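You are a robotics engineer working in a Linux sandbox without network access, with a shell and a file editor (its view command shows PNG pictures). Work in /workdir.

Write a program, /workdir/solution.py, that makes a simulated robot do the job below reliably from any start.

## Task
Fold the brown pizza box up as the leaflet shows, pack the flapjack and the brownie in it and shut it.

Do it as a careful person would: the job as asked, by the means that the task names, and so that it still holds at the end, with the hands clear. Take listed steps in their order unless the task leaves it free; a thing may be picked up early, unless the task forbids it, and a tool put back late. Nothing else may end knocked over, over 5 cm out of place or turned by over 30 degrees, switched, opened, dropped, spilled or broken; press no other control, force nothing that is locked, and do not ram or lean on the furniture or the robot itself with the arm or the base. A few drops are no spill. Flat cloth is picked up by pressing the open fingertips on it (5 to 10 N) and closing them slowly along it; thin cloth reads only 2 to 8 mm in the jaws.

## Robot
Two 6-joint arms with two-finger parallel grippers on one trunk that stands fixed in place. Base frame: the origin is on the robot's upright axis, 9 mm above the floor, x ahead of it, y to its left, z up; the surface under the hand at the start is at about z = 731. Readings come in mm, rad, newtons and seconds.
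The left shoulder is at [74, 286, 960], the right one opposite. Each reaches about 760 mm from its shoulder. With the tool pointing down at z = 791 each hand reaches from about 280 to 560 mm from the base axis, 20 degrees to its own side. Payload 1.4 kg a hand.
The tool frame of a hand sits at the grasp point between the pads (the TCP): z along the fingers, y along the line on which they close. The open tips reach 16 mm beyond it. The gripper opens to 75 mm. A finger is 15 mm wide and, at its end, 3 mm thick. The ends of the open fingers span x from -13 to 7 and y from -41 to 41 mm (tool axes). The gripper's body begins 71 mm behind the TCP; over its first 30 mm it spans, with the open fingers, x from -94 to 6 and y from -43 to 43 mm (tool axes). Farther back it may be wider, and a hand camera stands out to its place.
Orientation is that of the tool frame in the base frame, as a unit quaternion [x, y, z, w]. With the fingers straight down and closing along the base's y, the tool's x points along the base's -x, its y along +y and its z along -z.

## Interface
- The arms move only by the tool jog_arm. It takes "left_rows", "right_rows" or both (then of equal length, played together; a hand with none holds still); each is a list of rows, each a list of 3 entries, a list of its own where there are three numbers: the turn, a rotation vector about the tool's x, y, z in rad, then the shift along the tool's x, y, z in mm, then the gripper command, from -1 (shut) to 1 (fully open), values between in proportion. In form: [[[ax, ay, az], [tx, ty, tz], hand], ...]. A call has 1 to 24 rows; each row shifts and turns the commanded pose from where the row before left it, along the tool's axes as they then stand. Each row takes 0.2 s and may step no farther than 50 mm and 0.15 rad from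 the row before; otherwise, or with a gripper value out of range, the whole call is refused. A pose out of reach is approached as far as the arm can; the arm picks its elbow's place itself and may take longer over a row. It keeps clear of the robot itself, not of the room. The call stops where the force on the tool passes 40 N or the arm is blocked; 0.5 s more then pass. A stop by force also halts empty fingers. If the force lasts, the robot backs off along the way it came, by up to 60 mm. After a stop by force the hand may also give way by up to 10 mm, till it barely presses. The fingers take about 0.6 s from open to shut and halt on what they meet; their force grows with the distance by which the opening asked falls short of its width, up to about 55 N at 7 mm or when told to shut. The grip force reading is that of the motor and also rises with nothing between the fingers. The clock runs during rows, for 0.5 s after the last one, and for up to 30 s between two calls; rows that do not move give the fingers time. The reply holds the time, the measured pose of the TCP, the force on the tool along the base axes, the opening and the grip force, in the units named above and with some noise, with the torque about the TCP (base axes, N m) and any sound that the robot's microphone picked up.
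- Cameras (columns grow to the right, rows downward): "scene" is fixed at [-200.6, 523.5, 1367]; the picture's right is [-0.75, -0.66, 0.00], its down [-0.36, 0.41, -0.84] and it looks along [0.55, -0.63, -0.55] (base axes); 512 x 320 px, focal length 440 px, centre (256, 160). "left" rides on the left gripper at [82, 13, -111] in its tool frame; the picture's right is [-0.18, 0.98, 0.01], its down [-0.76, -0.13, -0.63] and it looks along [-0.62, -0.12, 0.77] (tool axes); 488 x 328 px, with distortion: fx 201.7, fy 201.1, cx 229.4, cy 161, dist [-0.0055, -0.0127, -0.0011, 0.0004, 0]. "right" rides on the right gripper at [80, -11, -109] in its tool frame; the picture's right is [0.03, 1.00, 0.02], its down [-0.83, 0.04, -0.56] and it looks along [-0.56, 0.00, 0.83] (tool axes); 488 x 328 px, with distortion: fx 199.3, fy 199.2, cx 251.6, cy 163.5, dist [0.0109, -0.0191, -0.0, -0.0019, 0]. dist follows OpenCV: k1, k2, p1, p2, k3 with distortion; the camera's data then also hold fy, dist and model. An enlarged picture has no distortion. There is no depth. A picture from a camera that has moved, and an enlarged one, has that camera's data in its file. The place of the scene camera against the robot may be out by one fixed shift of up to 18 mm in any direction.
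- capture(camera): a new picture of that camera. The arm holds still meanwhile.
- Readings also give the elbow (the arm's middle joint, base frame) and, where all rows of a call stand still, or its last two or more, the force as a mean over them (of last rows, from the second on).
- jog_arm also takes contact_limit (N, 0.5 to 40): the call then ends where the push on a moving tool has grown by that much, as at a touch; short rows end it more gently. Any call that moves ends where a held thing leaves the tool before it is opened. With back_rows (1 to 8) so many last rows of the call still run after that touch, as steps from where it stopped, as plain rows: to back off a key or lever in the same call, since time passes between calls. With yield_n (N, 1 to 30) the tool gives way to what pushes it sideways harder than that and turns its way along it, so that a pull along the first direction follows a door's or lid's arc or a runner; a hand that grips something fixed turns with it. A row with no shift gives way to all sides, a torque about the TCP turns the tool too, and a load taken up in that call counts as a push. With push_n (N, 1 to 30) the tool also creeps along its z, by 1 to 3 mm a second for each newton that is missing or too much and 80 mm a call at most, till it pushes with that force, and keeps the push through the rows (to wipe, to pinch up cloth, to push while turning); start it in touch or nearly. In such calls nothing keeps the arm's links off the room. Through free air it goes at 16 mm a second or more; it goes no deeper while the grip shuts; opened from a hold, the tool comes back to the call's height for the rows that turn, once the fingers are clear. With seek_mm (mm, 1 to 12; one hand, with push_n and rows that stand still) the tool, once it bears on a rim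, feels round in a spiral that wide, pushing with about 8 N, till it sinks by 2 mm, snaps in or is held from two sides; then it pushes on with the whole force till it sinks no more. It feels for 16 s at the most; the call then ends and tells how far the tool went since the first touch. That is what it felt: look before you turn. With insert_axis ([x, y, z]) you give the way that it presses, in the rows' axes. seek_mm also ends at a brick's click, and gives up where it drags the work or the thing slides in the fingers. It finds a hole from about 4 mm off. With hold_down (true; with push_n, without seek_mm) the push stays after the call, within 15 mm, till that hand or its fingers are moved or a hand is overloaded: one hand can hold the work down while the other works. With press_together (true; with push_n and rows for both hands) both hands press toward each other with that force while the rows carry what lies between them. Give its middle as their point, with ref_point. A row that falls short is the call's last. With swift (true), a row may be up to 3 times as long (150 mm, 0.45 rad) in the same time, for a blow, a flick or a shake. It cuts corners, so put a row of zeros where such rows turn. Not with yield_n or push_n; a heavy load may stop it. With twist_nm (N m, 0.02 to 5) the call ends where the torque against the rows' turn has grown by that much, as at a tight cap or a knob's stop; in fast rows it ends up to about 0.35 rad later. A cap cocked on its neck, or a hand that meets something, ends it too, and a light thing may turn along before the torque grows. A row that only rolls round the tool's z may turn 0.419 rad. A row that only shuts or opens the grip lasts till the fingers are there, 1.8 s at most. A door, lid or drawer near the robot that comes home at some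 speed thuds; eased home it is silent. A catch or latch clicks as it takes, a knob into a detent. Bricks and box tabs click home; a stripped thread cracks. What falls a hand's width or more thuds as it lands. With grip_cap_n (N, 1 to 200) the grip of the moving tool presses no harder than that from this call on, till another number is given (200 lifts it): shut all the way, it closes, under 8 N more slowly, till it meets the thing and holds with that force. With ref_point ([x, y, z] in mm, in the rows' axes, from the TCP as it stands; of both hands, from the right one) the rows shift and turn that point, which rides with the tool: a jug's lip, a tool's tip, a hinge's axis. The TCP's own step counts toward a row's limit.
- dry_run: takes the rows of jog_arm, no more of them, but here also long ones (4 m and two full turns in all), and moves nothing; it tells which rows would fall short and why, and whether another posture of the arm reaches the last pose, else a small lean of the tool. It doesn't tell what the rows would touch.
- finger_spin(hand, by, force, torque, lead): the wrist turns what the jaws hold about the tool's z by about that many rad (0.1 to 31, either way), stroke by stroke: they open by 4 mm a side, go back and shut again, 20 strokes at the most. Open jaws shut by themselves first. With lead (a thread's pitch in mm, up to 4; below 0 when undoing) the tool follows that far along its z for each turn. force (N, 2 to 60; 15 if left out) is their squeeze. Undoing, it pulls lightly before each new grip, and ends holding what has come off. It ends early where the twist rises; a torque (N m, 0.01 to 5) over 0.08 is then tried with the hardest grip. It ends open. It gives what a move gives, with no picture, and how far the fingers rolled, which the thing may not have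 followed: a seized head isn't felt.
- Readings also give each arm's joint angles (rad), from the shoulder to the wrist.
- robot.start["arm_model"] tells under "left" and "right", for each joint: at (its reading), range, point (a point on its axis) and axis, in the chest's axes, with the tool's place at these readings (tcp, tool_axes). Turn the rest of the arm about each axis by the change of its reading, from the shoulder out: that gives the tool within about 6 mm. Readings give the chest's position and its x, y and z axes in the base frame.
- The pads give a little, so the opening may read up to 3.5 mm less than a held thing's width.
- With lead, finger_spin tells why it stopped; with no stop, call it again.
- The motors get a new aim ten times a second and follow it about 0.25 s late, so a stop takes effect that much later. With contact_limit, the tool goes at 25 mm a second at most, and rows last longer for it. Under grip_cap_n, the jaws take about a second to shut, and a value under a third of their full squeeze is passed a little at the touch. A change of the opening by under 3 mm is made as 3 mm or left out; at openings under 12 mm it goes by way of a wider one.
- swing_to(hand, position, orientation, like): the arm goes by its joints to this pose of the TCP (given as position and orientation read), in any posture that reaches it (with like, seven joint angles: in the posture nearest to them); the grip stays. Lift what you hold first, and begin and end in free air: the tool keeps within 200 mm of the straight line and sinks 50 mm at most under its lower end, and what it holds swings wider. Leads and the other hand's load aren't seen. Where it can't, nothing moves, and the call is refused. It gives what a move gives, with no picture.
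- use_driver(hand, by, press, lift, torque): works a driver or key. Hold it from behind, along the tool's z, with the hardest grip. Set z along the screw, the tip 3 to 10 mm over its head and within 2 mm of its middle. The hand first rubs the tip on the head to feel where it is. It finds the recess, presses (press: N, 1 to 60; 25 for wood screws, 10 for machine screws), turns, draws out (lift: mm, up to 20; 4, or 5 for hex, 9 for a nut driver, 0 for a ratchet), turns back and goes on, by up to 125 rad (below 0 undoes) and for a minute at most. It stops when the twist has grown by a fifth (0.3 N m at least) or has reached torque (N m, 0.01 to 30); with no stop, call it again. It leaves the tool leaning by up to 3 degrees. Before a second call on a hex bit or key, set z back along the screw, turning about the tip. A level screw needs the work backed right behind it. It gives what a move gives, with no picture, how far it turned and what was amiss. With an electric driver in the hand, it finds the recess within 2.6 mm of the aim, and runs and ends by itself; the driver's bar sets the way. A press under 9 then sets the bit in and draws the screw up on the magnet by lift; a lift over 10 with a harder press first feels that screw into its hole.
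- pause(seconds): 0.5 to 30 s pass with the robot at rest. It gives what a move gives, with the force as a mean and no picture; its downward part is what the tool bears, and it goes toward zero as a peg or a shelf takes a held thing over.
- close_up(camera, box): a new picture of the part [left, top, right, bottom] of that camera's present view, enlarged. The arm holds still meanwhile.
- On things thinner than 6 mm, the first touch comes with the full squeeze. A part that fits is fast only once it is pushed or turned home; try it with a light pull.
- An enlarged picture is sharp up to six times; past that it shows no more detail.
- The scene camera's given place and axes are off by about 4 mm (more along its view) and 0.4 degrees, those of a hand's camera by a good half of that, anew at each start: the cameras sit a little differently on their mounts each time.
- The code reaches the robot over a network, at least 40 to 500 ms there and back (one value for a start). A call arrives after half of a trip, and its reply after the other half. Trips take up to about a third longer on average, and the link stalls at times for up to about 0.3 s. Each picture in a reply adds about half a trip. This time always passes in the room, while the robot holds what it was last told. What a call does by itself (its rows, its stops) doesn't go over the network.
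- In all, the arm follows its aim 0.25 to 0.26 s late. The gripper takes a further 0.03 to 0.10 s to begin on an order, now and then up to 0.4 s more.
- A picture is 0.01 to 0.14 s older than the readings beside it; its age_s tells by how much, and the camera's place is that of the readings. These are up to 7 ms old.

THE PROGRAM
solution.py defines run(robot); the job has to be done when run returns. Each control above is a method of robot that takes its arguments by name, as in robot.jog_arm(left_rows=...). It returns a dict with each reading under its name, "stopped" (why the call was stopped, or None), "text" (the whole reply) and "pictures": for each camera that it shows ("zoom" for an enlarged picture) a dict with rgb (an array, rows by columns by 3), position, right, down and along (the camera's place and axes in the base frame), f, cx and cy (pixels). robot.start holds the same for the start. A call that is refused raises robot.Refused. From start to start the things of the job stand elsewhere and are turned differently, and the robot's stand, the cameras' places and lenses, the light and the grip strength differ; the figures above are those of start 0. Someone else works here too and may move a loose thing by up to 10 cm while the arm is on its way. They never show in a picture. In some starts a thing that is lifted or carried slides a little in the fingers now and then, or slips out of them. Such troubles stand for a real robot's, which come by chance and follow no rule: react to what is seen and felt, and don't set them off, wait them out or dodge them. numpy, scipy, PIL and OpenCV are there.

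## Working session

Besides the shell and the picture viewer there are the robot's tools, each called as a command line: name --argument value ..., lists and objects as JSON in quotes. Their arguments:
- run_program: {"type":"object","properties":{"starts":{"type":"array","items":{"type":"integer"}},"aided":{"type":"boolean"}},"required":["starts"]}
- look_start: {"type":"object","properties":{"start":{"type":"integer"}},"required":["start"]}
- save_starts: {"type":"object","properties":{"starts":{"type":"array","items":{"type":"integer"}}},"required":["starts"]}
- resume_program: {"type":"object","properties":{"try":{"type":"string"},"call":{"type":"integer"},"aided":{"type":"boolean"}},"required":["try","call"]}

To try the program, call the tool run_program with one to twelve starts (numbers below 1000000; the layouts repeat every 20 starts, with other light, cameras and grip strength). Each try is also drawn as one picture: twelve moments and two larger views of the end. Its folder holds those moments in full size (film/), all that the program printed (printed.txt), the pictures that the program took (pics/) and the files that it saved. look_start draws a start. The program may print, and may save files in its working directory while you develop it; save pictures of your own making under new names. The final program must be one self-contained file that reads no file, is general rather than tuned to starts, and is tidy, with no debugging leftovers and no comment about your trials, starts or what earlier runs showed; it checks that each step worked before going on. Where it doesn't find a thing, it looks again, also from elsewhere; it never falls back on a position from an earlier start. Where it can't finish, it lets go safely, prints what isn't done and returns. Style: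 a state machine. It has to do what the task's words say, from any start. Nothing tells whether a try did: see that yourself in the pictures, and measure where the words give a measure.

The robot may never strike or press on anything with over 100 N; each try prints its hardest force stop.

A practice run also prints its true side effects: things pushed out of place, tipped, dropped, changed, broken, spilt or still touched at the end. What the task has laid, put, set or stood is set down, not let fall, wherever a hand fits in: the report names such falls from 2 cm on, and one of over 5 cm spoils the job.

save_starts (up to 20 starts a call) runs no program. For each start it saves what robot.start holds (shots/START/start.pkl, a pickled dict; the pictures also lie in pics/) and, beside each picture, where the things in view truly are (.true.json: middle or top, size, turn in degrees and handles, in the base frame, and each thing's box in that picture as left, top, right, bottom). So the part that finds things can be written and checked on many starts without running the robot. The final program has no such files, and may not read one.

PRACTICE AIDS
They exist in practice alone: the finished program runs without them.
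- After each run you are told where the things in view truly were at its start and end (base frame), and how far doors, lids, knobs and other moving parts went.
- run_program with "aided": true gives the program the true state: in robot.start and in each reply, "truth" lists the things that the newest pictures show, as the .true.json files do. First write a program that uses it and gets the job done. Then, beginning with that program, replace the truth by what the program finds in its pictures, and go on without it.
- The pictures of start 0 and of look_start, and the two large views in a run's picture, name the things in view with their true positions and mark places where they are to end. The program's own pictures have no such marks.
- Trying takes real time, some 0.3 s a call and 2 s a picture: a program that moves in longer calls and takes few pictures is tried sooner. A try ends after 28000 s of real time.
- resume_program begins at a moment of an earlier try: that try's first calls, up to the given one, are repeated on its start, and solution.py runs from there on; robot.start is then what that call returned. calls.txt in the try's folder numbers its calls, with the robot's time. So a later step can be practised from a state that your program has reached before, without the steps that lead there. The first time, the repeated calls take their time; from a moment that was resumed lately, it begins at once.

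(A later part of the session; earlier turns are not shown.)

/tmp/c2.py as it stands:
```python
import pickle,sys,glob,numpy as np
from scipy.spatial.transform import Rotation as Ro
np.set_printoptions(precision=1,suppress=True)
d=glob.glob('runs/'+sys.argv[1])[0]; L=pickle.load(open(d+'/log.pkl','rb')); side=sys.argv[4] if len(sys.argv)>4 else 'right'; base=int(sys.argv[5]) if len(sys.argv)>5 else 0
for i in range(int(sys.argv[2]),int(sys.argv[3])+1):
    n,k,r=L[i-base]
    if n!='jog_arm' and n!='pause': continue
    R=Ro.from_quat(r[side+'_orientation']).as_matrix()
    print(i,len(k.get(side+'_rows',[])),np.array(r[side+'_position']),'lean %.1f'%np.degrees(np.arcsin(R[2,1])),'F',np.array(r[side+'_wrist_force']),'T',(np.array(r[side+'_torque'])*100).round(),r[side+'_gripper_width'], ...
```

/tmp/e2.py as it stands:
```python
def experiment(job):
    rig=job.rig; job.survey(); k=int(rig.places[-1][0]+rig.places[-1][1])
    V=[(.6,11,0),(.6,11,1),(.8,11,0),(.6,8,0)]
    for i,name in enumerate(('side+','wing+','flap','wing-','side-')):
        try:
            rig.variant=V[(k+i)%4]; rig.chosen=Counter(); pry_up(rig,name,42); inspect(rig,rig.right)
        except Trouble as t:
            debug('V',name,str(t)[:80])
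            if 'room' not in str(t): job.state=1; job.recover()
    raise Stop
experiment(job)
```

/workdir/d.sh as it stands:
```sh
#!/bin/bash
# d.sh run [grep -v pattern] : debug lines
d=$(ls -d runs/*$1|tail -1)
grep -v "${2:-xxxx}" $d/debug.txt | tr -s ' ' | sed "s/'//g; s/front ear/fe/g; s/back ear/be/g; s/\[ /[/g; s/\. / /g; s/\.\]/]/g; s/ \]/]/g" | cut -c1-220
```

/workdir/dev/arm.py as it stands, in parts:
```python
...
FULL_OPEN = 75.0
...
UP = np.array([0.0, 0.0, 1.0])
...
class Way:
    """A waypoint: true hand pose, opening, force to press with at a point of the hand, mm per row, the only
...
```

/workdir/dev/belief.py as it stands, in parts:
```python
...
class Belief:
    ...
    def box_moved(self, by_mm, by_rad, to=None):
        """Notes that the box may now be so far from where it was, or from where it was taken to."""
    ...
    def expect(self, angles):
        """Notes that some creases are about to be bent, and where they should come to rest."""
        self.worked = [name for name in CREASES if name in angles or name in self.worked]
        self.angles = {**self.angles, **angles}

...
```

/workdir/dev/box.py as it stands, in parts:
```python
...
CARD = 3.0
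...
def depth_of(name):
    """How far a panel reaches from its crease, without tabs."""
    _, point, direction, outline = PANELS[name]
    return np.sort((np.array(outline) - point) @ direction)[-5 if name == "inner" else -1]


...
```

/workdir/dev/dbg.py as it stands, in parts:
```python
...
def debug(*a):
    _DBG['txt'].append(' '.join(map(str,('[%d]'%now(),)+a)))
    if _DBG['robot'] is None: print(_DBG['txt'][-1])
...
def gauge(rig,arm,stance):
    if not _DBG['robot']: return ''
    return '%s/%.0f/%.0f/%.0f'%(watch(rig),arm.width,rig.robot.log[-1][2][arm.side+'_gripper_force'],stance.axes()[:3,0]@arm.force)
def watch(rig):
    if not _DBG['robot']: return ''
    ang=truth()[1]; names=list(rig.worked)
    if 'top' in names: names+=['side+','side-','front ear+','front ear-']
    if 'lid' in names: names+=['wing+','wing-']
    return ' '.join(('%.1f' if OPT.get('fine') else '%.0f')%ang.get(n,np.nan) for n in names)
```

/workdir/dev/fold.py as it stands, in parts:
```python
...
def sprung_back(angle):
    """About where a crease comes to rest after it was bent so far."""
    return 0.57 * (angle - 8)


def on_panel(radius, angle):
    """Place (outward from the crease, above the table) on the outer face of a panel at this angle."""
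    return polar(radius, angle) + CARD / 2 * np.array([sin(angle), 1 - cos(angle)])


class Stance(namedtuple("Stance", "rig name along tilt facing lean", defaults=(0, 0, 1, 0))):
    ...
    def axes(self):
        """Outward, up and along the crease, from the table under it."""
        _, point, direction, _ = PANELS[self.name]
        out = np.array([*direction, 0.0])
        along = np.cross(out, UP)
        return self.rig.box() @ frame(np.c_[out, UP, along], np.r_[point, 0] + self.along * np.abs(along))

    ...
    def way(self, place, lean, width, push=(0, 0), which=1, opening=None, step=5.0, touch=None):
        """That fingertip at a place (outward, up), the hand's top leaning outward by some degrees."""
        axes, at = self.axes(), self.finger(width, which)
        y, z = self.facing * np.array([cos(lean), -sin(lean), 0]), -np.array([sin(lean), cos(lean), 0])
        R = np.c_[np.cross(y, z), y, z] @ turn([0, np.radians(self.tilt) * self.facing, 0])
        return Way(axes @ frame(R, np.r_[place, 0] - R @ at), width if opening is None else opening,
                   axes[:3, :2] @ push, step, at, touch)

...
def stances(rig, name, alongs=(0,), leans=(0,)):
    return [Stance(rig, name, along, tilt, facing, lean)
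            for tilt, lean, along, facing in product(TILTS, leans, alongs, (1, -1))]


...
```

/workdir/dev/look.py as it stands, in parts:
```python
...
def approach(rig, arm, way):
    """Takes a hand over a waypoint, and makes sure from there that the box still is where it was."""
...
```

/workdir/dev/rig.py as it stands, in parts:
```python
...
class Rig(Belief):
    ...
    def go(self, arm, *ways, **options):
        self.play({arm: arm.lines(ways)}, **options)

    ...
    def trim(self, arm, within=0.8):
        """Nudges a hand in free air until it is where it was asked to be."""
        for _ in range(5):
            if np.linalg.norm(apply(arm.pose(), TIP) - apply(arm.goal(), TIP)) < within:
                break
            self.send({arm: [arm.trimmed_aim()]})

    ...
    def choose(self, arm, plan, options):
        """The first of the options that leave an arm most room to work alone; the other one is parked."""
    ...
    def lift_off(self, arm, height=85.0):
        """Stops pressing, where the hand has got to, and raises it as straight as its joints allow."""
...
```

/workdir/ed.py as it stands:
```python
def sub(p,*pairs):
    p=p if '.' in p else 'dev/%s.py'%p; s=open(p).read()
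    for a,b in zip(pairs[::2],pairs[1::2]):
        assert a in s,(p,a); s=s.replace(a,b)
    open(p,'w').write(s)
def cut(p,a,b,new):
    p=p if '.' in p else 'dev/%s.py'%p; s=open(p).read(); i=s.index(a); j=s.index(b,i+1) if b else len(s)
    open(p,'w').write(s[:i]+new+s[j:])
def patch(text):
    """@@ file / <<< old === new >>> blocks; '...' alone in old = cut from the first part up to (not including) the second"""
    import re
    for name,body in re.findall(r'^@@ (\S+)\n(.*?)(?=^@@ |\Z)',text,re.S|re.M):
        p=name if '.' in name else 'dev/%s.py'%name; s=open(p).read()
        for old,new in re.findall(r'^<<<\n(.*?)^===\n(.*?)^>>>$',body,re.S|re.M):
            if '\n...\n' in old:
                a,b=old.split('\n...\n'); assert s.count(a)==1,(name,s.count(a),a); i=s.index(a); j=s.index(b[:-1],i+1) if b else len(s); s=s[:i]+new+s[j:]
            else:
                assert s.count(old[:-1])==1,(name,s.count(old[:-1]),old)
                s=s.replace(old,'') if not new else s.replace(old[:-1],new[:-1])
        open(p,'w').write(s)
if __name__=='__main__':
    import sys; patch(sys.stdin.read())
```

run_program --starts '[25,49,21]' --aided true

```text
start 25: the program ran to its end; ended at 623 s after 574 calls; force stops 0; side effects: none; picture: runs/067_start25/film.png
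truly, at the start (base frame, mm): brown pizza box middle [394.0, -174.0, 748.0], turned -169.0 degrees; flapjack middle [276.0, 184.0, 767.0], turned 91.0 degrees; brown pizza box inside top [394.0, -176.0, 750.0], turned -169.0 degrees; brownie middle [376.0, 166.0, 767.0], turned 90.0 degrees; tray bake board middle [326.0, 164.0, 752.0], turned -94.0 degrees; brown pizza box inner wall middle [363.0, -7.0, 748.0], turned to 0.0 degrees (shut 90.0, open 0.0); brown pizza box wall top middle [368.0, -34.0, 748.0], turned to -0.0 degrees (shut 90.0, open 0.0); brown pizza box right side middle [285.0, -195.0, 748.0], turned to 0.0 degrees (shut 90.0, open 0.0); brown pizza box front wall middle [373.0, -61.0, 748.0], turned to -0.0 degrees (shut 90.0, open 0.0); brown pizza box right front ear middle [264.0, -79.0, 748.0], turned to -0.0 degrees (shut 90.0, open 0.0); brown pizza box right back ear middle [306.0, -308.0, 748.0], turned to 0.0 degrees (shut 90.0, open 0.0); brown pizza box left front ear middle [481.0, -39.0, 748.0], turned to -0.0 degrees (shut 90.0, open 0.0); brown pizza box back wall middle [415.0, -288.0, 748.0], turned to -0.0 degrees (shut 90.0, open 0.0); brown pizza box left side middle [503.0, -154.0, 748.0], turned to 0.0 degrees (shut 90.0, open 0.0); brown pizza box left back ear middle [523.0, -267.0, 748.0], turned to 0.0 degrees (shut 90.0, open 0.0); brown pizza box right lid wing middle [337.0, -418.0, 748.0], turned to 0.0 degrees (shut 90.0, open 0.0)
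truly, at the end (base frame, mm): brown pizza box middle [365.0, -242.0, 748.0], turned -178.0 degrees; flapjack middle [276.0, 184.0, 767.0], turned 91.0 degrees; brown pizza box inside top [365.0, -243.0, 750.0], turned -178.0 degrees; brownie middle [376.0, 166.0, 767.0], turned 90.0 degrees; brown pizza box right side middle [255.0, -245.0, 748.0], turned to 0.0 degrees (shut 90.0, open 0.0); brown pizza box right front ear middle [251.0, -128.0, 748.0], turned to 0.0 degrees (shut 90.0, open 0.0); brown pizza box right back ear middle [259.0, -361.0, 748.0], turned to 0.0 degrees (shut 90.0, open 0.0); brown pizza box front wall middle [361.0, -126.0, 748.0], turned to -0.0 degrees (shut 90.0, open 0.0); brown pizza box back wall middle [369.0, -357.0, 748.0], turned to 0.0 degrees (shut 90.0, open 0.0); brown pizza box wall top middle [361.0, -99.0, 748.0], turned to 0.0 degrees (shut 90.0, open 0.0); brown pizza box inner wall middle [360.0, -72.0, 748.0], turned to 0.0 degrees (shut 90.0, open 0.0); brown pizza box left side middle [475.0, -238.0, 756.0], turned to 17.5 degrees (shut 90.0, open 0.0); brown pizza box right lid wing middle [272.0, -474.0, 748.0], turned to 0.0 degrees (shut 90.0, open 0.0); brown pizza box left front ear middle [471.0, -121.0, 756.0], turned to 0.0 degrees (shut 90.0, open 0.0); brown pizza box left back ear middle [478.0, -353.0, 756.0], turned to 0.0 degrees (shut 90.0, open 0.0); brown pizza box lid middle [373.0, -468.0, 748.0], turned to -0.0 degrees (shut 90.0, open 0.0)
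truly, parts that move: brown pizza box inner wall turns from 90 (shut) to 0 (open) degrees: 0 at the start, 0 to 0 on the way, 0 at the end; brown pizza box wall top turns from 90 (shut) to 0 (open) degrees: -0 at the start, -0 to -0 on the way, 0 at the end; brown pizza box right side turns from 90 (shut) to 0 (open) degrees: 0 at the start, 0 to 0 on the way, 0 at the end; brown pizza box front wall turns from 90 (shut) to 0 (open) degrees: -0 at the start, -0 to -0 on the way, -0 at the end; brown pizza box right front ear turns from 90 (shut) to 0 (open) degrees: -0 at the start, -0 to -0 on the way, 0 at the end; brown pizza box right back ear turns from 90 (shut) to 0 (open) degrees: 0 at the start, 0 to 0 on the way, 0 at the end; brown pizza box left front ear turns from 90 (shut) to 0 (open) degrees: -0 at the start, -0 to -0 on the way, 0 at the end; brown pizza box back wall turns from 90 (shut) to 0 (open) degrees: -0 at the start, -0.1 to -0 on the way, 0 at the end

start 49: the program ran to its end; ended at 498 s after 436 calls; force stops 2, the hardest at 46 N; side effects: none; picture: runs/067_start49/film.png
truly, at the start (base frame, mm): brown pizza box middle [367.0, -165.0, 742.0], turned 173.0 degrees; flapjack middle [423.0, 169.0, 761.0], turned 75.0 degrees; brown pizza box inside top [367.0, -167.0, 744.0], turned 173.0 degrees; brownie middle [338.0, 215.0, 761.0], turned -106.0 degrees; brown pizza box right side middle [257.0, -151.0, 742.0], turned to 0.0 degrees (shut 90.0, open 0.0); brown pizza box back wall middle [353.0, -280.0, 742.0], turned to -0.0 degrees (shut 90.0, open 0.0); brown pizza box left side middle [477.0, -179.0, 742.0], turned to 0.0 degrees (shut 90.0, open 0.0); brown pizza box front wall middle [382.0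, -50.0, 742.0], turned to -0.0 degrees (shut 90.0, open 0.0); brown pizza box right back ear middle [243.0, -265.0, 742.0], turned to 0.0 degrees (shut 90.0, open 0.0); brown pizza box wall top middle [385.0, -23.0, 742.0], turned to -0.0 degrees (shut 90.0, open 0.0); brown pizza box left back ear middle [462.0, -293.0, 742.0], turned to 0.0 degrees (shut 90.0, open 0.0); brown pizza box right front ear middle [272.0, -35.0, 742.0], turned to -0.0 degrees (shut 90.0, open 0.0); brown pizza box left front ear middle [492.0, -62.0, 742.0], turned to -0.0 degrees (shut 90.0, open 0.0); brown pizza box inner wall middle [388.0, 4.0, 742.0], turned to 0.0 degrees (shut 90.0, open 0.0); brown pizza box lid middle [339.0, -389.0, 742.0], turned to 0.0 degrees (shut 90.0, open 0.0); brown pizza box right lid wing middle [239.0, -380.0, 742.0], turned to 0.0 degrees (shut 90.0, open 0.0)
truly, at the end (base frame, mm): brown pizza box middle [374.0, -171.0, 742.0], turned 173.0 degrees; flapjack middle [423.0, 169.0, 761.0], turned 75.0 degrees; brown pizza box inside top [374.0, -173.0, 744.0], turned 173.0 degrees; brownie middle [338.0, 215.0, 761.0], turned -106.0 degrees; brown pizza box right side middle [264.0, -158.0, 743.0], turned to 0.6 degrees (shut 90.0, open 0.0); brown pizza box right back ear middle [250.0, -272.0, 743.0], turned to 0.0 degrees (shut 90.0, open 0.0); brown pizza box back wall middle [360.0, -286.0, 742.0], turned to 0.0 degrees (shut 90.0, open 0.0); brown pizza box right front ear middle [278.0, -41.0, 743.0], turned to 0.0 degrees (shut 90.0, open 0.0); brown pizza box front wall middle [388.0, -56.0, 743.0], turned to 0.0 degrees (shut 90.0, open 0.0); brown pizza box left side middle [482.0, -185.0, 750.0], turned to 18.1 degrees (shut 90.0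, open 0.0); brown pizza box right lid wing middle [246.0, -387.0, 743.0], turned to 1.4 degrees (shut 90.0, open 0.0); brown pizza box wall top middle [391.0, -29.0, 743.0], turned to 0.0 degrees (shut 90.0, open 0.0); brown pizza box lid middle [346.0, -396.0, 742.0], turned to -0.0 degrees (shut 90.0, open 0.0); brown pizza box inner wall middle [394.0, -2.0, 743.0], turned to 0.0 degrees (shut 90.0, open 0.0); brown pizza box left front ear middle [497.0, -68.0, 750.0], turned to -0.0 degrees (shut 90.0, open 0.0); brown pizza box left lid wing middle [445.0, -411.0, 748.0], turned to 16.2 degrees (shut 90.0, open 0.0)
truly, parts that move: brown pizza box right side turns from 90 (shut) to 0 (open) degrees: 0 at the start, 0 to 0.6 on the way, 0.6 at the end; brown pizza box back wall turns from 90 (shut) to 0 (open) degrees: -0 at the start, -0.1 to -0 on the way, 0 at the end; brown pizza box left side turns from 90 (shut) to 0 (open) degrees: 0 at the start, 0 to 41.3 on the way, 18.1 at the end; brown pizza box front wall turns from 90 (shut) to 0 (open) degrees: -0 at the start, -0 to -0 on the way, 0 at the end; brown pizza box right back ear turns from 90 (shut) to 0 (open) degrees: 0 at the start, 0 to 0 on the way, 0 at the end; brown pizza box wall top turns from 90 (shut) to 0 (open) degrees: -0 at the start, -0 to -0 on the way, 0 at the end; brown pizza box left back ear turns from 90 (shut) to 0 (open) degrees: 0 at the start, 0 to 0 on the way, 0 at the end; brown pizza box right front ear turns from 90 (shut) to 0 (open) degrees: -0 at the start, -0 to -0 on the way, 0 at the end

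start 21: the program ran to its end; ended at 546 s after 419 calls; force stops 0; side effects: none; picture: runs/067_start21/film.png
truly, at the start (base frame, mm): brown pizza box middle [350.0, -151.0, 739.0], turned -157.0 degrees; flapjack middle [328.0, 160.0, 757.0], turned 92.0 degrees; brown pizza box inside top [350.0, -153.0, 740.0], turned -157.0 degrees; brownie middle [411.0, 185.0, 757.0], turned -68.0 degrees; brown pizza box right side middle [248.0, -194.0, 739.0], turned to 0.0 degrees (shut 90.0, open 0.0); brown pizza box front wall middle [304.0, -44.0, 739.0], turned to -0.0 degrees (shut 90.0, open 0.0); brown pizza box right front ear middle [202.0, -86.0, 739.0], turned to -0.0 degrees (shut 90.0, open 0.0); brown pizza box wall top middle [294.0, -19.0, 739.0], turned to -0.0 degrees (shut 90.0, open 0.0); brown pizza box inner wall middle [283.0, 6.0, 739.0], turned to 0.0 degrees (shut 90.0, open 0.0); brown pizza box back wall middle [395.0, -258.0, 739.0], turned to -0.0 degrees (shut 90.0, open 0.0); brown pizza box left side middle [452.0, -108.0, 739.0], turned to 0.0 degrees (shut 90.0, open 0.0); brown pizza box right back ear middle [293.0, -300.0, 739.0], turned to 0.0 degrees (shut 90.0, open 0.0); brown pizza box left front ear middle [405.0, 0.0, 739.0], turned to -0.0 degrees (shut 90.0, open 0.0); brown pizza box left back ear middle [496.0, -214.0, 739.0], turned to 0.0 degrees (shut 90.0, open 0.0); brown pizza box lid middle [438.0, -359.0, 739.0], turned to 0.0 degrees (shut 90.0, open 0.0); brown pizza box right lid wing middle [347.0, -402.0, 739.0], turned to 0.0 degrees (shut 90.0, open 0.0)
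truly, at the end (base frame, mm): brown pizza box middle [320.0, -188.0, 739.0], turned -168.0 degrees; flapjack middle [328.0, 160.0, 757.0], turned 92.0 degrees; brown pizza box inside top [321.0, -189.0, 740.0], turned -168.0 degrees; brownie middle [411.0, 185.0, 757.0], turned -68.0 degrees; brown pizza box right back ear middle [235.0, -323.0, 739.0], turned to 0.0 degrees (shut 90.0, open 0.0); brown pizza box back wall middle [344.0, -301.0, 739.0], turned to -0.0 degrees (shut 90.0, open 0.0); brown pizza box right lid wing middle [268.0, -433.0, 739.0], turned to -0.0 degrees (shut 90.0, open 0.0); brown pizza box lid middle [366.0, -409.0, 739.0], turned to 0.0 degrees (shut 90.0, open 0.0); brown pizza box right side middle [212.0, -210.0, 739.0], turned to 0.0 degrees (shut 90.0, open 0.0); brown pizza box left back ear middle [451.0, -278.0, 746.0], turned to 0.0 degrees (shut 90.0, open 0.0); brown pizza box left lid wing middle [464.0, -392.0, 745.0], turned to 17.4 degrees (shut 90.0, open 0.0); brown pizza box left side middle [427.0, -165.0, 746.0], turned to 17.9 degrees (shut 90.0, open 0.0); brown pizza box lid flap middle [387.0, -512.0, 745.0], turned to 17.8 degrees (shut 90.0, open 0.0); brown pizza box front wall middle [297.0, -74.0, 739.0], turned to 0.0 degrees (shut 90.0, open 0.0); brown pizza box right front ear middle [188.0, -95.0, 739.0], turned to 0.0 degrees (shut 90.0, open 0.0); brown pizza box wall top middle [291.0, -47.0, 739.0], turned to 0.0 degrees (shut 90.0, open 0.0)
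truly, parts that move: brown pizza box right side turns from 90 (shut) to 0 (open) degrees: 0 at the start, 0 to 0 on the way, 0 at the end; brown pizza box front wall turns from 90 (shut) to 0 (open) degrees: -0 at the start, -0 to -0 on the way, 0 at the end; brown pizza box right front ear turns from 90 (shut) to 0 (open) degrees: -0 at the start, -0 to -0 on the way, 0 at the end; brown pizza box wall top turns from 90 (shut) to 0 (open) degrees: -0 at the start, -0 to -0 on the way, 0 at the end; brown pizza box inner wall turns from 90 (shut) to 0 (open) degrees: 0 at the start, 0 to 0 on the way, -0 at the end; brown pizza box back wall turns from 90 (shut) to 0 (open) degrees: -0 at the start, -0.1 to -0 on the way, -0 at the end; brown pizza box left side turns from 90 (shut) to 0 (open) degrees: 0 at the start, 0 to 40.7 on the way, 17.9 at the end; brown pizza box right back ear turns from 90 (shut) to 0 (open) degrees: 0 at the start, 0 to 0 on the way, 0 at the end
```

```bash
cd /workdir && for s in 25 49 21; do ./d.sh 067_start$s "look\|reset\|lens\|leaflet\|seen" | cut -c1-200; done
```

```text
[83] ! choose [(side+, -25, 0, 1, 0)] 0.1
[114] pry side+ (0.6, 11, 1) 1.00 0.90 0.65 L2.1 span 22 -0/70/15/3 12/70/12/6 rest 0
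[149] pry side+ (0.6, 11, 1) 0.04 1.02 0.49 L2.3 span 18 1/66/8/3 8/66/12/6 13/66/10/6 17/65/8/6 21/65/10/6 27/64/7/5 41/61/6/6 rest 18
[159] ! choose [(wing+, 25, 0, 1, 0)] 0.9
[190] pry wing+ (0.8, 11, 0) 1.07 0.86 L2.8 span 28 0/68/10/4 6/68/9/8 0/53/0/3 0/38/0/2 rest 0
[217] pry wing+ (0.8, 11, 0) 0.97 L2.8 span 25 0/65/8/-0 6/64/11/5 0/36/0/1 rest -0
[248] pry wing+ (0.8, 11, 0) 0.98 0.90 L2.5 span 28 0/68/9/1 6/67/8/6 0/53/0/3 0/37/0/2 rest 0
[273] pry wing+ (0.8, 11, 0) 0.97 L2.5 span 27 0/66/9/-1 6/66/12/7 0/41/0/1 0/38/0/3 rest -0
[286] ! choose [(flap, 0, 0, -1, 0)] 0.0
[317] pry flap (0.6, 8, 0) 0.57 L3.2 span 33 0/73/6/-2 7/69/21/4 0/55/0/2 0/36/0/0 rest 0
[358] pry flap (0.6, 8, 0) 0.80 0.28 0.99 0.07 1.00 0.10 L3.0 span 30 0/69/8/3 7/69/7/5 12/69/5/5 0/50/0/1 0/38/0/2 rest -0
[389] pry flap (0.6, 8, 0) 0.77 L3.0 span 31 0/70/6/-0 8/69/6/5 12/69/4/5 0/55/0/2 0/36/0/-2 rest 0
[416] pry flap (0.6, 8, 0) 0.42 L3.0 span 32 0/71/6/-2 1/54/0/4 1/36/0/2 rest -0
[429] ! choose [(wing-, 0, 0, -1, 0)] 0.0
[460] pry wing- (0.6, 11, 0) 0.99 0.16 1.04 0.44 L2.6 span 32 0/71/10/2 7/71/10/5 11/71/7/6 0/46/0/-1 0/36/0/2 rest 0
[495] pry wing- (0.6, 11, 0) 1.01 0.47 L1.9 span 33 0/72/12/4 6/72/11/5 12/72/9/6 0/70/0/5 0/50/0/3 0/37/0/2 rest -0
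[526] pry wing- (0.6, 11, 0) 0.50 L1.9 span 33 0/72/12/1 7/72/10/6 12/72/8/5 0/56/0/3 0/37/0/1 rest 0
[557] pry wing- (0.6, 11, 0) 0.46 L1.9 span 33 0/73/7/-0 7/72/12/6 12/72/10/5 0/59/0/5 0/37/0/2 rest 0
[570] ! choose [(side-, 0, 20, 1, 0)] 0.7
[574] end t=623 wall=1001 cpu=17
[79] ! choose [(side+, -25, 0, -1, 0)] 0.1
[118] pry side+ (0.8, 11, 0) 1.00 0.76 L2.9 span 20 0/68/14/1 8/68/12/5 13/68/10/5 17/67/9/6 21/67/6/6 27/66/11/5 41/63/7/5 rest 18
[128] ! choose [(wing+, 0, 0, 1, 0)] 0.0
[167] pry wing+ (0.6, 8, 0) 1.00 0.91 0.40 1.00 0.50 L1.7 span 32 0/71/11/5 7/71/10/7 12/71/8/7 15/71/7/6 1/38/0/0 rest 0
[190] pry wing+ (0.6, 8, 0) 0.47 L1.7 span 33 0/72/7/-1 5/70/12/6 2/52/0/2 2/36/0/3 rest 0
[225] pry wing+ (0.6, 8, 0) -0.01 1.07 0.02 1.10 -0.01 1.08 L3.0 span 28 1/68/6/-5 6/63/20/6 3/41/0/3 3/37/0/3 rest 0
[270] pry wing+ (0.6, 8, 0) 0.98 0.21 1.06 0.23 1.07 -0.00 L2.1 span 28 1/68/12/4 8/68/10/5 12/67/10/6 16/67/8/6 19/67/7/6 25/63/12/4 37/58/6/4 rest 16
[278] ! choose [(flap, 0, 0, -1, 0)] 0.0
[309] pry flap (0.6, 11, 0) 0.93 0.50 L2.7 span 29 0/68/15/2 7/68/13/4 12/68/12/4 16/68/10/3 20/67/8/2 26/66/12/3 40/64/9/2 rest 18
[319] ! choose [(wing-, 0, 20, 1, 0)] 0.7
[348] pry wing- (0.6, 11, 1) 0.95 0.48 L2.6 span 30 0/70/10/4 11/69/19/6 rest 0
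[373] pry wing- (0.6, 11, 1) 0.52 L2.6 span 34 0/73/9/0 0/43/3/0 0/37/0/1 rest 0
[389] ! dry right hand would fall short: row 1 (row 1: the arm would meet the robots body; short by 14.0 mm and 0.07 rad; no clear posture reaches the last pose 527
[389] V wing- a hand would come too near to the robot
[405] ! choose [(side-, 0, 0, 1, 0)] 0.0
[422] V side- a move was cut short: stopped in row 2 (right hand): the force on the tool passe
[436] end t=497 wall=634 cpu=16
[80] ! choose [(side+, 0, 0, 1, 0)] 0.0
[121] pry side+ (0.6, 11, 0) 0.98 0.04 1.01 0.27 1.01 0.76 L2.7 span 18 0/66/8/4 8/66/11/5 13/66/9/7 17/65/8/6 21/65/10/5 27/64/6/7 41/62/8/5 rest 18
[131] ! choose [(wing+, 0, 0, 1, 0)] 0.0
[166] pry wing+ (0.6, 11, 1) 0.94 0.06 1.02 0.83 0.63 L2.5 span 30 0/69/10/5 12/69/11/7 rest 1
[211] pry wing+ (0.6, 11, 1) 0.38 0.99 0.05 1.02 0.06 1.03 L3.3 span 25 1/64/8/-5 8/63/11/6 14/63/10/7 17/63/8/7 21/60/12/4 27/60/8/7 39/55/8/6 rest 18
[221] ! choose [(flap, 0, 0, -1, 0)] 0.0
[264] pry flap (0.8, 11, 0) 0.52 1.00 0.23 1.01 0.93 L3.9 span 29 0/69/7/2 8/68/10/5 12/68/9/5 16/67/7/4 20/67/8/5 26/66/9/5 40/64/10/5 rest 18
[274] ! choose [(wing-, 0, 0, -1, 0)] 0.0
[307] pry wing- (0.6, 8, 0) 0.96 0.40 0.86 0.43 L2.5 span 33 0/72/6/2 5/72/5/6 10/72/4/6 0/36/0/-0 rest -0
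[346] pry wing- (0.6, 8, 0) 0.99 -0.05 0.98 0.26 0.95 0.18 L2.2 span 31 0/71/6/3 6/70/6/5 10/70/5/5 0/37/0/1 rest 0
[375] pry wing- (0.6, 8, 0) 0.95 0.94 0.95 0.94 0.66 L0.0 span 22 0/62/8/0 0/53/4/-1 0/38/0/-1 rest 0
[406] pry wing- (0.6, 8, 0) 0.11 0.09 0.63 L1.6 span 31 0/71/20/-3 6/71/6/4 11/71/4/6 0/53/0/2 0/37/0/2 rest -0
[419] ! choose None 17.0
[419] V side- the hands have no room to work
[419] end t=545 wall=587 cpu=15
```

```bash
cd /workdir
python3 ed.py <<'E'
@@ fold
<<<
def pry_up(rig, name, to_angle):
...
def bend_over(
===
def pry_up(rig, name, to_angle):
    """Lifts a flat panel's edge off the table. The inner finger presses the blank down and draws its cut edge to the
    outer one, which then gets as low as it can and pinches it, and the hand rolls about the inner one."""
    arm, depth, load = rig.right, depth_of(name), (-0.5, -28)
    edge = depth + 6
    CAP, GENTLE = getattr(rig, 'variant', (13, 0))  #DEV

    def standing(stance, height, lean=2.4, force=0.0, span=FULL_OPEN, opening=FULL_OPEN, step=8):
        return Way(stance.way((edge, height), lean, span).pose, opening, -force * UP, step, touch=())

    def rolled(stance, angle, span, closed, push=load):
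        reach = on_panel(depth, angle) - (depth - span, CARD)
        return stance.way((edge - span, CARD), -np.degrees(np.arctan2(reach[1], reach[0])), span, push, -1, span - closed, 4.5)

    def plan(stance):
        return [standing(stance, 0, 4, 28), rolled(stance, to_angle, depth + 12, 0), standing(stance, 85)]

    def outer_share():
        return 0.5 + stance.axes()[:3, 2] @ arm.torque / (28 * arm.width)

    stance = rig.choose(arm, plan, stances(rig, name, (0,) if name == "inner" else (0, -25, 25)))
    rig.expect({name: rig.angles[name]})
    for lean in (2.4, 3.0, 1.8, 2.4):
        approach(rig, arm, plan(stance)[0])
        rig.go(arm, standing(stance, 8, lean, step=12), grip_cap_n=CAP)
        rig.trim(arm, 1.2)
        rig.go(arm, standing(stance, 0, lean, step=3), standing(stance, 0, lean, 28))
        log = ['%.2f' % outer_share()]  #DEV
        rig.go(arm, standing(stance, 0, lean, 28, opening=FULL_OPEN - 14), rest=3)
        span = arm.width
        log += [gauge(rig, arm, stance), '%.2f' % outer_share()]  #DEV
        if GENTLE:
            rig.go(arm, rolled(stance, 11, span, 4))
            log += [gauge(rig, arm, stance)]  #DEV
            rig.go(arm, rolled(stance, 1, span, 4))
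        for more in (0.7, 1.3, 1.9, 2.5):
            rig.go(arm, standing(stance, 0, lean + more, 28, span, span - 0.7), rest=2)
            log += ['%.2f' % outer_share()]  #DEV
            if outer_share() > 0.85:
                break
        log += [gauge(rig, arm, stance), '|']  #DEV
        rig.go(arm, standing(stance, 0, lean + more, 28, span, depth - 2, 100), rest=3)
        span = arm.width
        log += [gauge(rig, arm, stance), '%.2f' % outer_share()]  #DEV
        held = span > depth + 1
        for angle, closed in ((9, 7), (15, 7), (22, 7), (to_angle, 14)):
            if held:
                rig.go(arm, rolled(stance, angle, span, closed))
                held, reached = arm.width > span - closed + 1, angle
                log += [gauge(rig, arm, stance)]  #DEV
        if span > depth + 1:
            rig.go(arm, rolled(stance, 0.55 * reached, span, 7), rolled(stance, 0.55 * reached, span, -3, (0, -4)))
        rig.lift_off(arm)
        rig.box_moved(4, 0.02, rig.places[-1] + 4 * stance.axes()[:3, 0])
        debug("pry", name, (CAP, GENTLE), *log, "rest", watch(rig))  #DEV
        if span > depth + 1 and reached == to_angle:
            return rig.expect({name: sprung_back(to_angle)})


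>>>
E
sed -n 17,34p dev/belief.py
sed -i 's/^    V=.*/    V=[(13,0),(13,1),(11,0),(11,1)]/' /tmp/e2.py
export OMP_NUM_THREADS=1 && python3 feas.py one pside+ 350 -160 0 && python3 build.py wall=800 "do=$(cat /tmp/e2.py)"; python3 /tmp/c2.py 067_start49 415 423; grep -A3 "^\[373\]" runs/067_start49/debug.txt | cut -c1-100 | tail -3
```

```text
    def box(self, epoch=-1):
        return lying(*self.places[epoch], TABLE)

    def box_moved(self, by_mm, by_rad, to=None):
        """Notes that the box may now be so far from where it was, or from where it was taken to."""
        self.places.append(np.array(self.places[-1] if to is None else to, float))
        spread = np.array([by_mm, by_mm, by_rad])
        self.drifts.append((self.places[-1] - self.places[-2], 3 * spread))
        grow = np.eye(len(self.covariance))
        grow = np.vstack([grow, grow[-3:]])
        self.covariance = grow @ self.covariance @ grow.T
        self.covariance[-3:, -3:] += np.diag(spread ** 2)

    def expect(self, angles):
        """Notes that some creases are about to be bent, and where they should come to rest."""
        self.worked = [name for name in CREASES if name in angles or name in self.worked]
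        self.angles = {**self.angles, **angles}

[0] ! choose  [('side+', 0, 0, 1, 0)] 0.0 ['choose']
  0 
416 2 [ 261.  -164.4  763.4] lean -2.1 F [ 0.2 -1.7 -3.7] T [ -5. -11.   8.] 74.5 0.1
418 2 [ 263.  -162.9  765.3] lean -2.3 F [ 1.9  0.2 -3.6] T [-3. -5.  6.] 74.5 0.0
420 11 [ 259.1 -165.2  756.8] lean -1.6 F [ 2.2 -2.  30.1] T [ 9. 83. -3.] 74.1 0.0
422 6 [ 258.9 -164.3  757.9] lean -1.4 F [0.2 1.3 3. ] T [ 0. -4. -1.] 67.9 1.8
[376] look r 92/0.72 0.62 d 1.5 7.5 [ 373. -172.   -6.] [-4.  1. -2.]
[389] ! dry right hand would fall short: row 1 (row 1: the arm would meet the robot's body; short by
[389] V wing- a hand would come too near to the robot
```

run_program --starts '[25,49,21,33]' --aided true

```text
start 25: the program ran to its end; ended at 566 s after 414 calls; force stops 0; side effects: bake box right dust is still touched; picture: runs/068_start25/film.png
truly, at the start (base frame, mm): brown pizza box middle [394.0, -174.0, 748.0], turned -169.0 degrees; flapjack middle [276.0, 184.0, 767.0], turned 91.0 degrees; brown pizza box inside top [394.0, -176.0, 750.0], turned -169.0 degrees; brownie middle [376.0, 166.0, 767.0], turned 90.0 degrees; tray bake board middle [326.0, 164.0, 752.0], turned -94.0 degrees; brown pizza box inner wall middle [363.0, -7.0, 748.0], turned to 0.0 degrees (shut 90.0, open 0.0); brown pizza box wall top middle [368.0, -34.0, 748.0], turned to -0.0 degrees (shut 90.0, open 0.0); brown pizza box right side middle [285.0, -195.0, 748.0], turned to 0.0 degrees (shut 90.0, open 0.0); brown pizza box front wall middle [373.0, -61.0, 748.0], turned to -0.0 degrees (shut 90.0, open 0.0); brown pizza box right front ear middle [264.0, -79.0, 748.0], turned to -0.0 degrees (shut 90.0, open 0.0); brown pizza box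 right back ear middle [306.0, -308.0, 748.0], turned to 0.0 degrees (shut 90.0, open 0.0); brown pizza box left front ear middle [481.0, -39.0, 748.0], turned to -0.0 degrees (shut 90.0, open 0.0); brown pizza box back wall middle [415.0, -288.0, 748.0], turned to -0.0 degrees (shut 90.0, open 0.0); brown pizza box left side middle [503.0, -154.0, 748.0], turned to 0.0 degrees (shut 90.0, open 0.0); brown pizza box left back ear middle [523.0, -267.0, 748.0], turned to 0.0 degrees (shut 90.0, open 0.0); brown pizza box right lid wing middle [337.0, -418.0, 748.0], turned to 0.0 degrees (shut 90.0, open 0.0)
truly, at the end (base frame, mm): brown pizza box middle [394.0, -182.0, 748.0], turned -169.0 degrees; flapjack middle [276.0, 184.0, 767.0], turned 91.0 degrees; brown pizza box inside top [394.0, -184.0, 750.0], turned -169.0 degrees; brownie middle [376.0, 166.0, 767.0], turned 90.0 degrees; brown pizza box right lid wing middle [338.0, -426.0, 748.0], turned to 0.1 degrees (shut 90.0, open 0.0); brown pizza box lid middle [436.0, -404.0, 748.0], turned to 0.1 degrees (shut 90.0, open 0.0); brown pizza box lid flap middle [456.0, -508.0, 753.0], turned to 13.1 degrees (shut 90.0, open 0.0); brown pizza box right back ear middle [307.0, -316.0, 748.0], turned to 0.0 degrees (shut 90.0, open 0.0); brown pizza box back wall middle [415.0, -296.0, 748.0], turned to -0.1 degrees (shut 90.0, open 0.0); brown pizza box left lid wing middle [535.0, -389.0, 749.0], turned to 0.4 degrees (shut 90.0, open 0.0); brown pizza box left back ear middle [524.0, -274.0, 751.0], turned to 0.0 degrees (shut 90.0, open 0.0); brown pizza box right side middle [285.0, -203.0, 748.0], turned to 0.0 degrees (shut 90.0, open 0.0); brown pizza box left side middle [502.0, -161.0, 751.0],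 turned to 6.1 degrees (shut 90.0, open 0.0); box leaflet middle [668.0, -456.0, 880.0], turned -89.0 degrees; tray bake board middle [326.0, 164.0, 752.0], turned -94.0 degrees; brown pizza box right front ear middle [263.0, -87.0, 748.0], turned to 0.0 degrees (shut 90.0, open 0.0)
truly, parts that move: brown pizza box inner wall turns from 90 (shut) to 0 (open) degrees: 0 at the start, 0 to 0 on the way, -0 at the end; brown pizza box wall top turns from 90 (shut) to 0 (open) degrees: -0 at the start, -0 to -0 on the way, -0 at the end; brown pizza box right side turns from 90 (shut) to 0 (open) degrees: 0 at the start, 0 to 0 on the way, 0 at the end; brown pizza box front wall turns from 90 (shut) to 0 (open) degrees: -0 at the start, -0 to -0 on the way, 0 at the end; brown pizza box right front ear turns from 90 (shut) to 0 (open) degrees: -0 at the start, -0 to -0 on the way, 0 at the end; brown pizza box right back ear turns from 90 (shut) to 0 (open) degrees: 0 at the start, 0 to 0 on the way, 0 at the end; brown pizza box left front ear turns from 90 (shut) to 0 (open) degrees: -0 at the start, -0 to -0 on the way, 0 at the end; brown pizza box back wall turns from 90 (shut) to 0 (open) degrees: -0 at the start, -0.1 to -0 on the way, -0.1 at the end

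start 49: the program ran to its end; ended at 473 s after 341 calls; force stops 0; side effects: none; picture: runs/068_start49/film.png
truly, at the start (base frame, mm): brown pizza box middle [367.0, -165.0, 742.0], turned 173.0 degrees; flapjack middle [423.0, 169.0, 761.0], turned 75.0 degrees; brown pizza box inside top [367.0, -167.0, 744.0], turned 173.0 degrees; brownie middle [338.0, 215.0, 761.0], turned -106.0 degrees; brown pizza box right side middle [257.0, -151.0, 742.0], turned to 0.0 degrees (shut 90.0, open 0.0); brown pizza box back wall middle [353.0, -280.0, 742.0], turned to -0.0 degrees (shut 90.0, open 0.0); brown pizza box left side middle [477.0, -179.0, 742.0], turned to 0.0 degrees (shut 90.0, open 0.0); brown pizza box front wall middle [382.0, -50.0, 742.0], turned to -0.0 degrees (shut 90.0, open 0.0); brown pizza box right back ear middle [243.0, -265.0, 742.0], turned to 0.0 degrees (shut 90.0, open 0.0); brown pizza box wall top middle [385.0, -23.0, 742.0], turned to -0.0 degrees (shut 90.0, open 0.0); brown pizza box left back ear middle [462.0, -293.0, 742.0], turned to 0.0 degrees (shut 90.0, open 0.0); brown pizza box right front ear middle [272.0, -35.0, 742.0], turned to -0.0 degrees (shut 90.0, open 0.0); brown pizza box left front ear middle [492.0, -62.0, 742.0], turned to -0.0 degrees (shut 90.0, open 0.0); brown pizza box inner wall middle [388.0, 4.0, 742.0], turned to 0.0 degrees (shut 90.0, open 0.0); brown pizza box lid middle [339.0, -389.0, 742.0], turned to 0.0 degrees (shut 90.0, open 0.0); brown pizza box right lid wing middle [239.0, -380.0, 742.0], turned to 0.0 degrees (shut 90.0, open 0.0)
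truly, at the end (base frame, mm): brown pizza box middle [364.0, -171.0, 743.0], turned 172.0 degrees; flapjack middle [423.0, 169.0, 761.0], turned 75.0 degrees; brown pizza box inside top [364.0, -173.0, 744.0], turned 172.0 degrees; brownie middle [338.0, 215.0, 761.0], turned -106.0 degrees; brown pizza box right side middle [256.0, -157.0, 750.0], turned to 17.9 degrees (shut 90.0, open 0.0); brown pizza box right back ear middle [241.0, -271.0, 750.0], turned to 0.0 degrees (shut 90.0, open 0.0); brown pizza box back wall middle [349.0, -286.0, 743.0], turned to -0.0 degrees (shut 90.0, open 0.0); brown pizza box right front ear middle [272.0, -40.0, 750.0], turned to 0.0 degrees (shut 90.0, open 0.0); brown pizza box front wall middle [380.0, -56.0, 743.0], turned to 0.1 degrees (shut 90.0, open 0.0); brown pizza box left side middle [473.0, -186.0, 750.0], turned to 17.5 degrees (shut 90.0, open 0.0); brown pizza box right lid wing middle [234.0, -385.0, 743.0], turned to 0.2 degrees (shut 90.0, open 0.0); brown pizza box wall top middle [383.0, -29.0, 743.0], turned to 0.0 degrees (shut 90.0, open 0.0); brown pizza box lid middle [334.0, -395.0, 742.0], turned to -0.0 degrees (shut 90.0, open 0.0); brown pizza box inner wall middle [387.0, -2.0, 743.0], turned to 0.0 degrees (shut 90.0, open 0.0); brown pizza box left front ear middle [489.0, -69.0, 750.0], turned to 0.0 degrees (shut 90.0, open 0.0); brown pizza box left lid wing middle [433.0, -412.0, 748.0], turned to 17.0 degrees (shut 90.0, open 0.0)
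truly, parts that move: brown pizza box right side turns from 90 (shut) to 0 (open) degrees: 0 at the start, 0 to 41.8 on the way, 17.9 at the end; brown pizza box back wall turns from 90 (shut) to 0 (open) degrees: -0 at the start, -0.1 to -0 on the way, -0 at the end; brown pizza box left side turns from 90 (shut) to 0 (open) degrees: 0 at the start, 0 to 41.1 on the way, 17.5 at the end; brown pizza box front wall turns from 90 (shut) to 0 (open) degrees: -0 at the start, -0 to 0.1 on the way, 0.1 at the end; brown pizza box right back ear turns from 90 (shut) to 0 (open) degrees: 0 at the start, 0 to 0 on the way, 0 at the end; brown pizza box wall top turns from 90 (shut) to 0 (open) degrees: -0 at the start, -0 to -0 on the way, 0 at the end; brown pizza box left back ear turns from 90 (shut) to 0 (open) degrees: 0 at the start, 0 to 0 on the way, 0 at the end; brown pizza box right front ear turns from 90 (shut) to 0 (open) degrees: -0 at the start, -0 to -0 on the way, 0 at the end

start 21: the program ran to its end; ended at 518 s after 312 calls; force stops 0; side effects: none; picture: runs/068_start21/film.png
truly, at the start (base frame, mm): brown pizza box middle [350.0, -151.0, 739.0], turned -157.0 degrees; flapjack middle [328.0, 160.0, 757.0], turned 92.0 degrees; brown pizza box inside top [350.0, -153.0, 740.0], turned -157.0 degrees; brownie middle [411.0, 185.0, 757.0], turned -68.0 degrees; brown pizza box right side middle [248.0, -194.0, 739.0], turned to 0.0 degrees (shut 90.0, open 0.0); brown pizza box front wall middle [304.0, -44.0, 739.0], turned to -0.0 degrees (shut 90.0, open 0.0); brown pizza box right front ear middle [202.0, -86.0, 739.0], turned to -0.0 degrees (shut 90.0, open 0.0); brown pizza box wall top middle [294.0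, -19.0, 739.0], turned to -0.0 degrees (shut 90.0, open 0.0); brown pizza box inner wall middle [283.0, 6.0, 739.0], turned to 0.0 degrees (shut 90.0, open 0.0); brown pizza box back wall middle [395.0, -258.0, 739.0], turned to -0.0 degrees (shut 90.0, open 0.0); brown pizza box left side middle [452.0, -108.0, 739.0], turned to 0.0 degrees (shut 90.0, open 0.0); brown pizza box right back ear middle [293.0, -300.0, 739.0], turned to 0.0 degrees (shut 90.0, open 0.0); brown pizza box left front ear middle [405.0, 0.0, 739.0], turned to -0.0 degrees (shut 90.0, open 0.0); brown pizza box left back ear middle [496.0, -214.0, 739.0], turned to 0.0 degrees (shut 90.0, open 0.0); brown pizza box lid middle [438.0, -359.0, 739.0], turned to 0.0 degrees (shut 90.0, open 0.0); brown pizza box right lid wing middle [347.0, -402.0, 739.0], turned to 0.0 degrees (shut 90.0, open 0.0)
truly, at the end (base frame, mm): brown pizza box middle [346.0, -158.0, 739.0], turned -158.0 degrees; flapjack middle [328.0, 160.0, 757.0], turned 92.0 degrees; brown pizza box inside top [346.0, -159.0, 740.0], turned -158.0 degrees; brownie middle [411.0, 185.0, 757.0], turned -68.0 degrees; brown pizza box right side middle [244.0, -200.0, 744.0], turned to 12.3 degrees (shut 90.0, open 0.0); brown pizza box right back ear middle [288.0, -306.0, 744.0], turned to 0.0 degrees (shut 90.0, open 0.0); brown pizza box right front ear middle [199.0, -91.0, 744.0], turned to 0.0 degrees (shut 90.0, open 0.0); brown pizza box back wall middle [390.0, -265.0, 739.0], turned to -0.0 degrees (shut 90.0, open 0.0); brown pizza box front wall middle [302.0, -51.0, 739.0], turned to 0.0 degrees (shut 90.0, open 0.0); brown pizza box wall top middle [291.0, -25.0, 739.0], turned to -0.0 degrees (shut 90.0,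 open 0.0); brown pizza box left side middle [447.0, -116.0, 744.0], turned to 13.3 degrees (shut 90.0, open 0.0); brown pizza box inner wall middle [281.0, 0.0, 739.0], turned to -0.0 degrees (shut 90.0, open 0.0); brown pizza box left back ear middle [491.0, -223.0, 744.0], turned to 0.0 degrees (shut 90.0, open 0.0); brown pizza box right lid wing middle [340.0, -408.0, 741.0], turned to 7.0 degrees (shut 90.0, open 0.0); brown pizza box left front ear middle [403.0, -7.0, 744.0], turned to 0.0 degrees (shut 90.0, open 0.0); brown pizza box lid middle [432.0, -367.0, 739.0], turned to 0.0 degrees (shut 90.0, open 0.0)
truly, parts that move: brown pizza box right side turns from 90 (shut) to 0 (open) degrees: 0 at the start, 0 to 38 on the way, 12.3 at the end; brown pizza box front wall turns from 90 (shut) to 0 (open) degrees: -0 at the start, -0 to 0.1 on the way, 0 at the end; brown pizza box right front ear turns from 90 (shut) to 0 (open) degrees: -0 at the start, -0 to 0.1 on the way, 0 at the end; brown pizza box wall top turns from 90 (shut) to 0 (open) degrees: -0 at the start, -0 to -0 on the way, -0 at the end; brown pizza box inner wall turns from 90 (shut) to 0 (open) degrees: 0 at the start, 0 to 0 on the way, -0 at the end; brown pizza box back wall turns from 90 (shut) to 0 (open) degrees: -0 at the start, -0.1 to -0 on the way, -0 at the end; brown pizza box left side turns from 90 (shut) to 0 (open) degrees: 0 at the start, 0 to 21.1 on the way, 13.3 at the end; brown pizza box right back ear turns from 90 (shut) to 0 (open) degrees: 0 at the start, 0 to 0 on the way, 0 at the end

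start 33: the program ran to its end; ended at 493 s after 315 calls; force stops 0; side effects: none; picture: runs/068_start33/film.png
truly, at the start (base frame, mm): brown pizza box middle [447.0, -147.0, 751.0], turned 178.0 degrees; flapjack middle [472.0, 216.0, 770.0], turned -104.0 degrees; brown pizza box inside top [447.0, -149.0, 753.0], turned 178.0 degrees; brownie middle [554.0, 197.0, 770.0], turned 69.0 degrees; brown pizza box right side middle [336.0, -144.0, 751.0], turned to 0.0 degrees (shut 90.0, open 0.0); brown pizza box right front ear middle [339.0, -27.0, 751.0], turned to -0.0 degrees (shut 90.0, open 0.0); brown pizza box right back ear middle [333.0, -259.0, 751.0], turned to 0.0 degrees (shut 90.0, open 0.0); brown pizza box front wall middle [450.0, -31.0, 751.0], turned to -0.0 degrees (shut 90.0, open 0.0); brown pizza box back wall middle [443.0, -263.0, 751.0], turned to -0.0 degrees (shut 90.0, open 0.0); brown pizza box wall top middle [451.0, -4.0, 751.0], turned to -0.0 degrees (shut 90.0, open 0.0); brown pizza box inner wall middle [451.0, 23.0, 751.0], turned to 0.0 degrees (shut 90.0, open 0.0); brown pizza box right lid wing middle [339.0, -374.0, 751.0], turned to 0.0 degrees (shut 90.0, open 0.0); brown pizza box left side middle [557.0, -150.0, 751.0], turned to 0.0 degrees (shut 90.0, open 0.0); brown pizza box lid middle [440.0, -373.0, 751.0], turned to 0.0 degrees (shut 90.0, open 0.0); brown pizza box left front ear middle [560.0, -33.0, 751.0], turned to -0.0 degrees (shut 90.0, open 0.0); brown pizza box left back ear middle [554.0, -265.0, 751.0], turned to 0.0 degrees (shut 90.0, open 0.0)
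truly, at the end (base frame, mm): brown pizza box middle [445.0, -152.0, 751.0], turned 178.0 degrees; flapjack middle [472.0, 216.0, 770.0], turned -104.0 degrees; brown pizza box inside top [444.0, -154.0, 753.0], turned 178.0 degrees; brownie middle [554.0, 197.0, 770.0], turned 69.0 degrees; brown pizza box right side middle [335.0, -148.0, 759.0], turned to 18.0 degrees (shut 90.0, open 0.0); brown pizza box right back ear middle [331.0, -263.0, 759.0], turned to 0.0 degrees (shut 90.0, open 0.0); brown pizza box back wall middle [441.0, -268.0, 751.0], turned to 0.0 degrees (shut 90.0, open 0.0); brown pizza box right front ear middle [339.0, -31.0, 759.0], turned to 0.0 degrees (shut 90.0, open 0.0); brown pizza box front wall middle [448.0, -36.0, 751.0], turned to 0.0 degrees (shut 90.0, open 0.0); brown pizza box left side middle [554.0, -156.0, 759.0], turned to 18.1 degrees (shut 90.0, open 0.0); brown pizza box right lid wing middle [337.0, -378.0, 757.0], turned to 18.6 degrees (shut 90.0, open 0.0); brown pizza box wall top middle [449.0, -9.0, 751.0], turned to -0.0 degrees (shut 90.0, open 0.0); brown pizza box left back ear middle [550.0, -271.0, 759.0], turned to 0.0 degrees (shut 90.0, open 0.0); brown pizza box lid middle [437.0, -378.0, 751.0], turned to -0.0 degrees (shut 90.0, open 0.0); brown pizza box inner wall middle [450.0, 18.0, 751.0], turned to -0.0 degrees (shut 90.0, open 0.0); brown pizza box left front ear middle [558.0, -38.0, 759.0], turned to 0.0 degrees (shut 90.0, open 0.0)
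truly, parts that move: brown pizza box right side turns from 90 (shut) to 0 (open) degrees: 0 at the start, 0 to 41.5 on the way, 18 at the end; brown pizza box right front ear turns from 90 (shut) to 0 (open) degrees: -0 at the start, -0 to -0 on the way, 0 at the end; brown pizza box right back ear turns from 90 (shut) to 0 (open) degrees: 0 at the start, 0 to 0 on the way, 0 at the end; brown pizza box front wall turns from 90 (shut) to 0 (open) degrees: -0 at the start, -0 to -0 on the way, 0 at the end; brown pizza box back wall turns from 90 (shut) to 0 (open) degrees: -0 at the start, -0.1 to -0 on the way, 0 at the end; brown pizza box wall top turns from 90 (shut) to 0 (open) degrees: -0 at the start, -0 to -0 on the way, -0 at the end; brown pizza box inner wall turns from 90 (shut) to 0 (open) degrees: 0 at the start, 0 to 0 on the way, -0 at the end; brown pizza box right lid wing turns from 90 (shut) to 0 (open) degrees: 0 at the start, 0 to 41.4 on the way, 18.6 at the end
```

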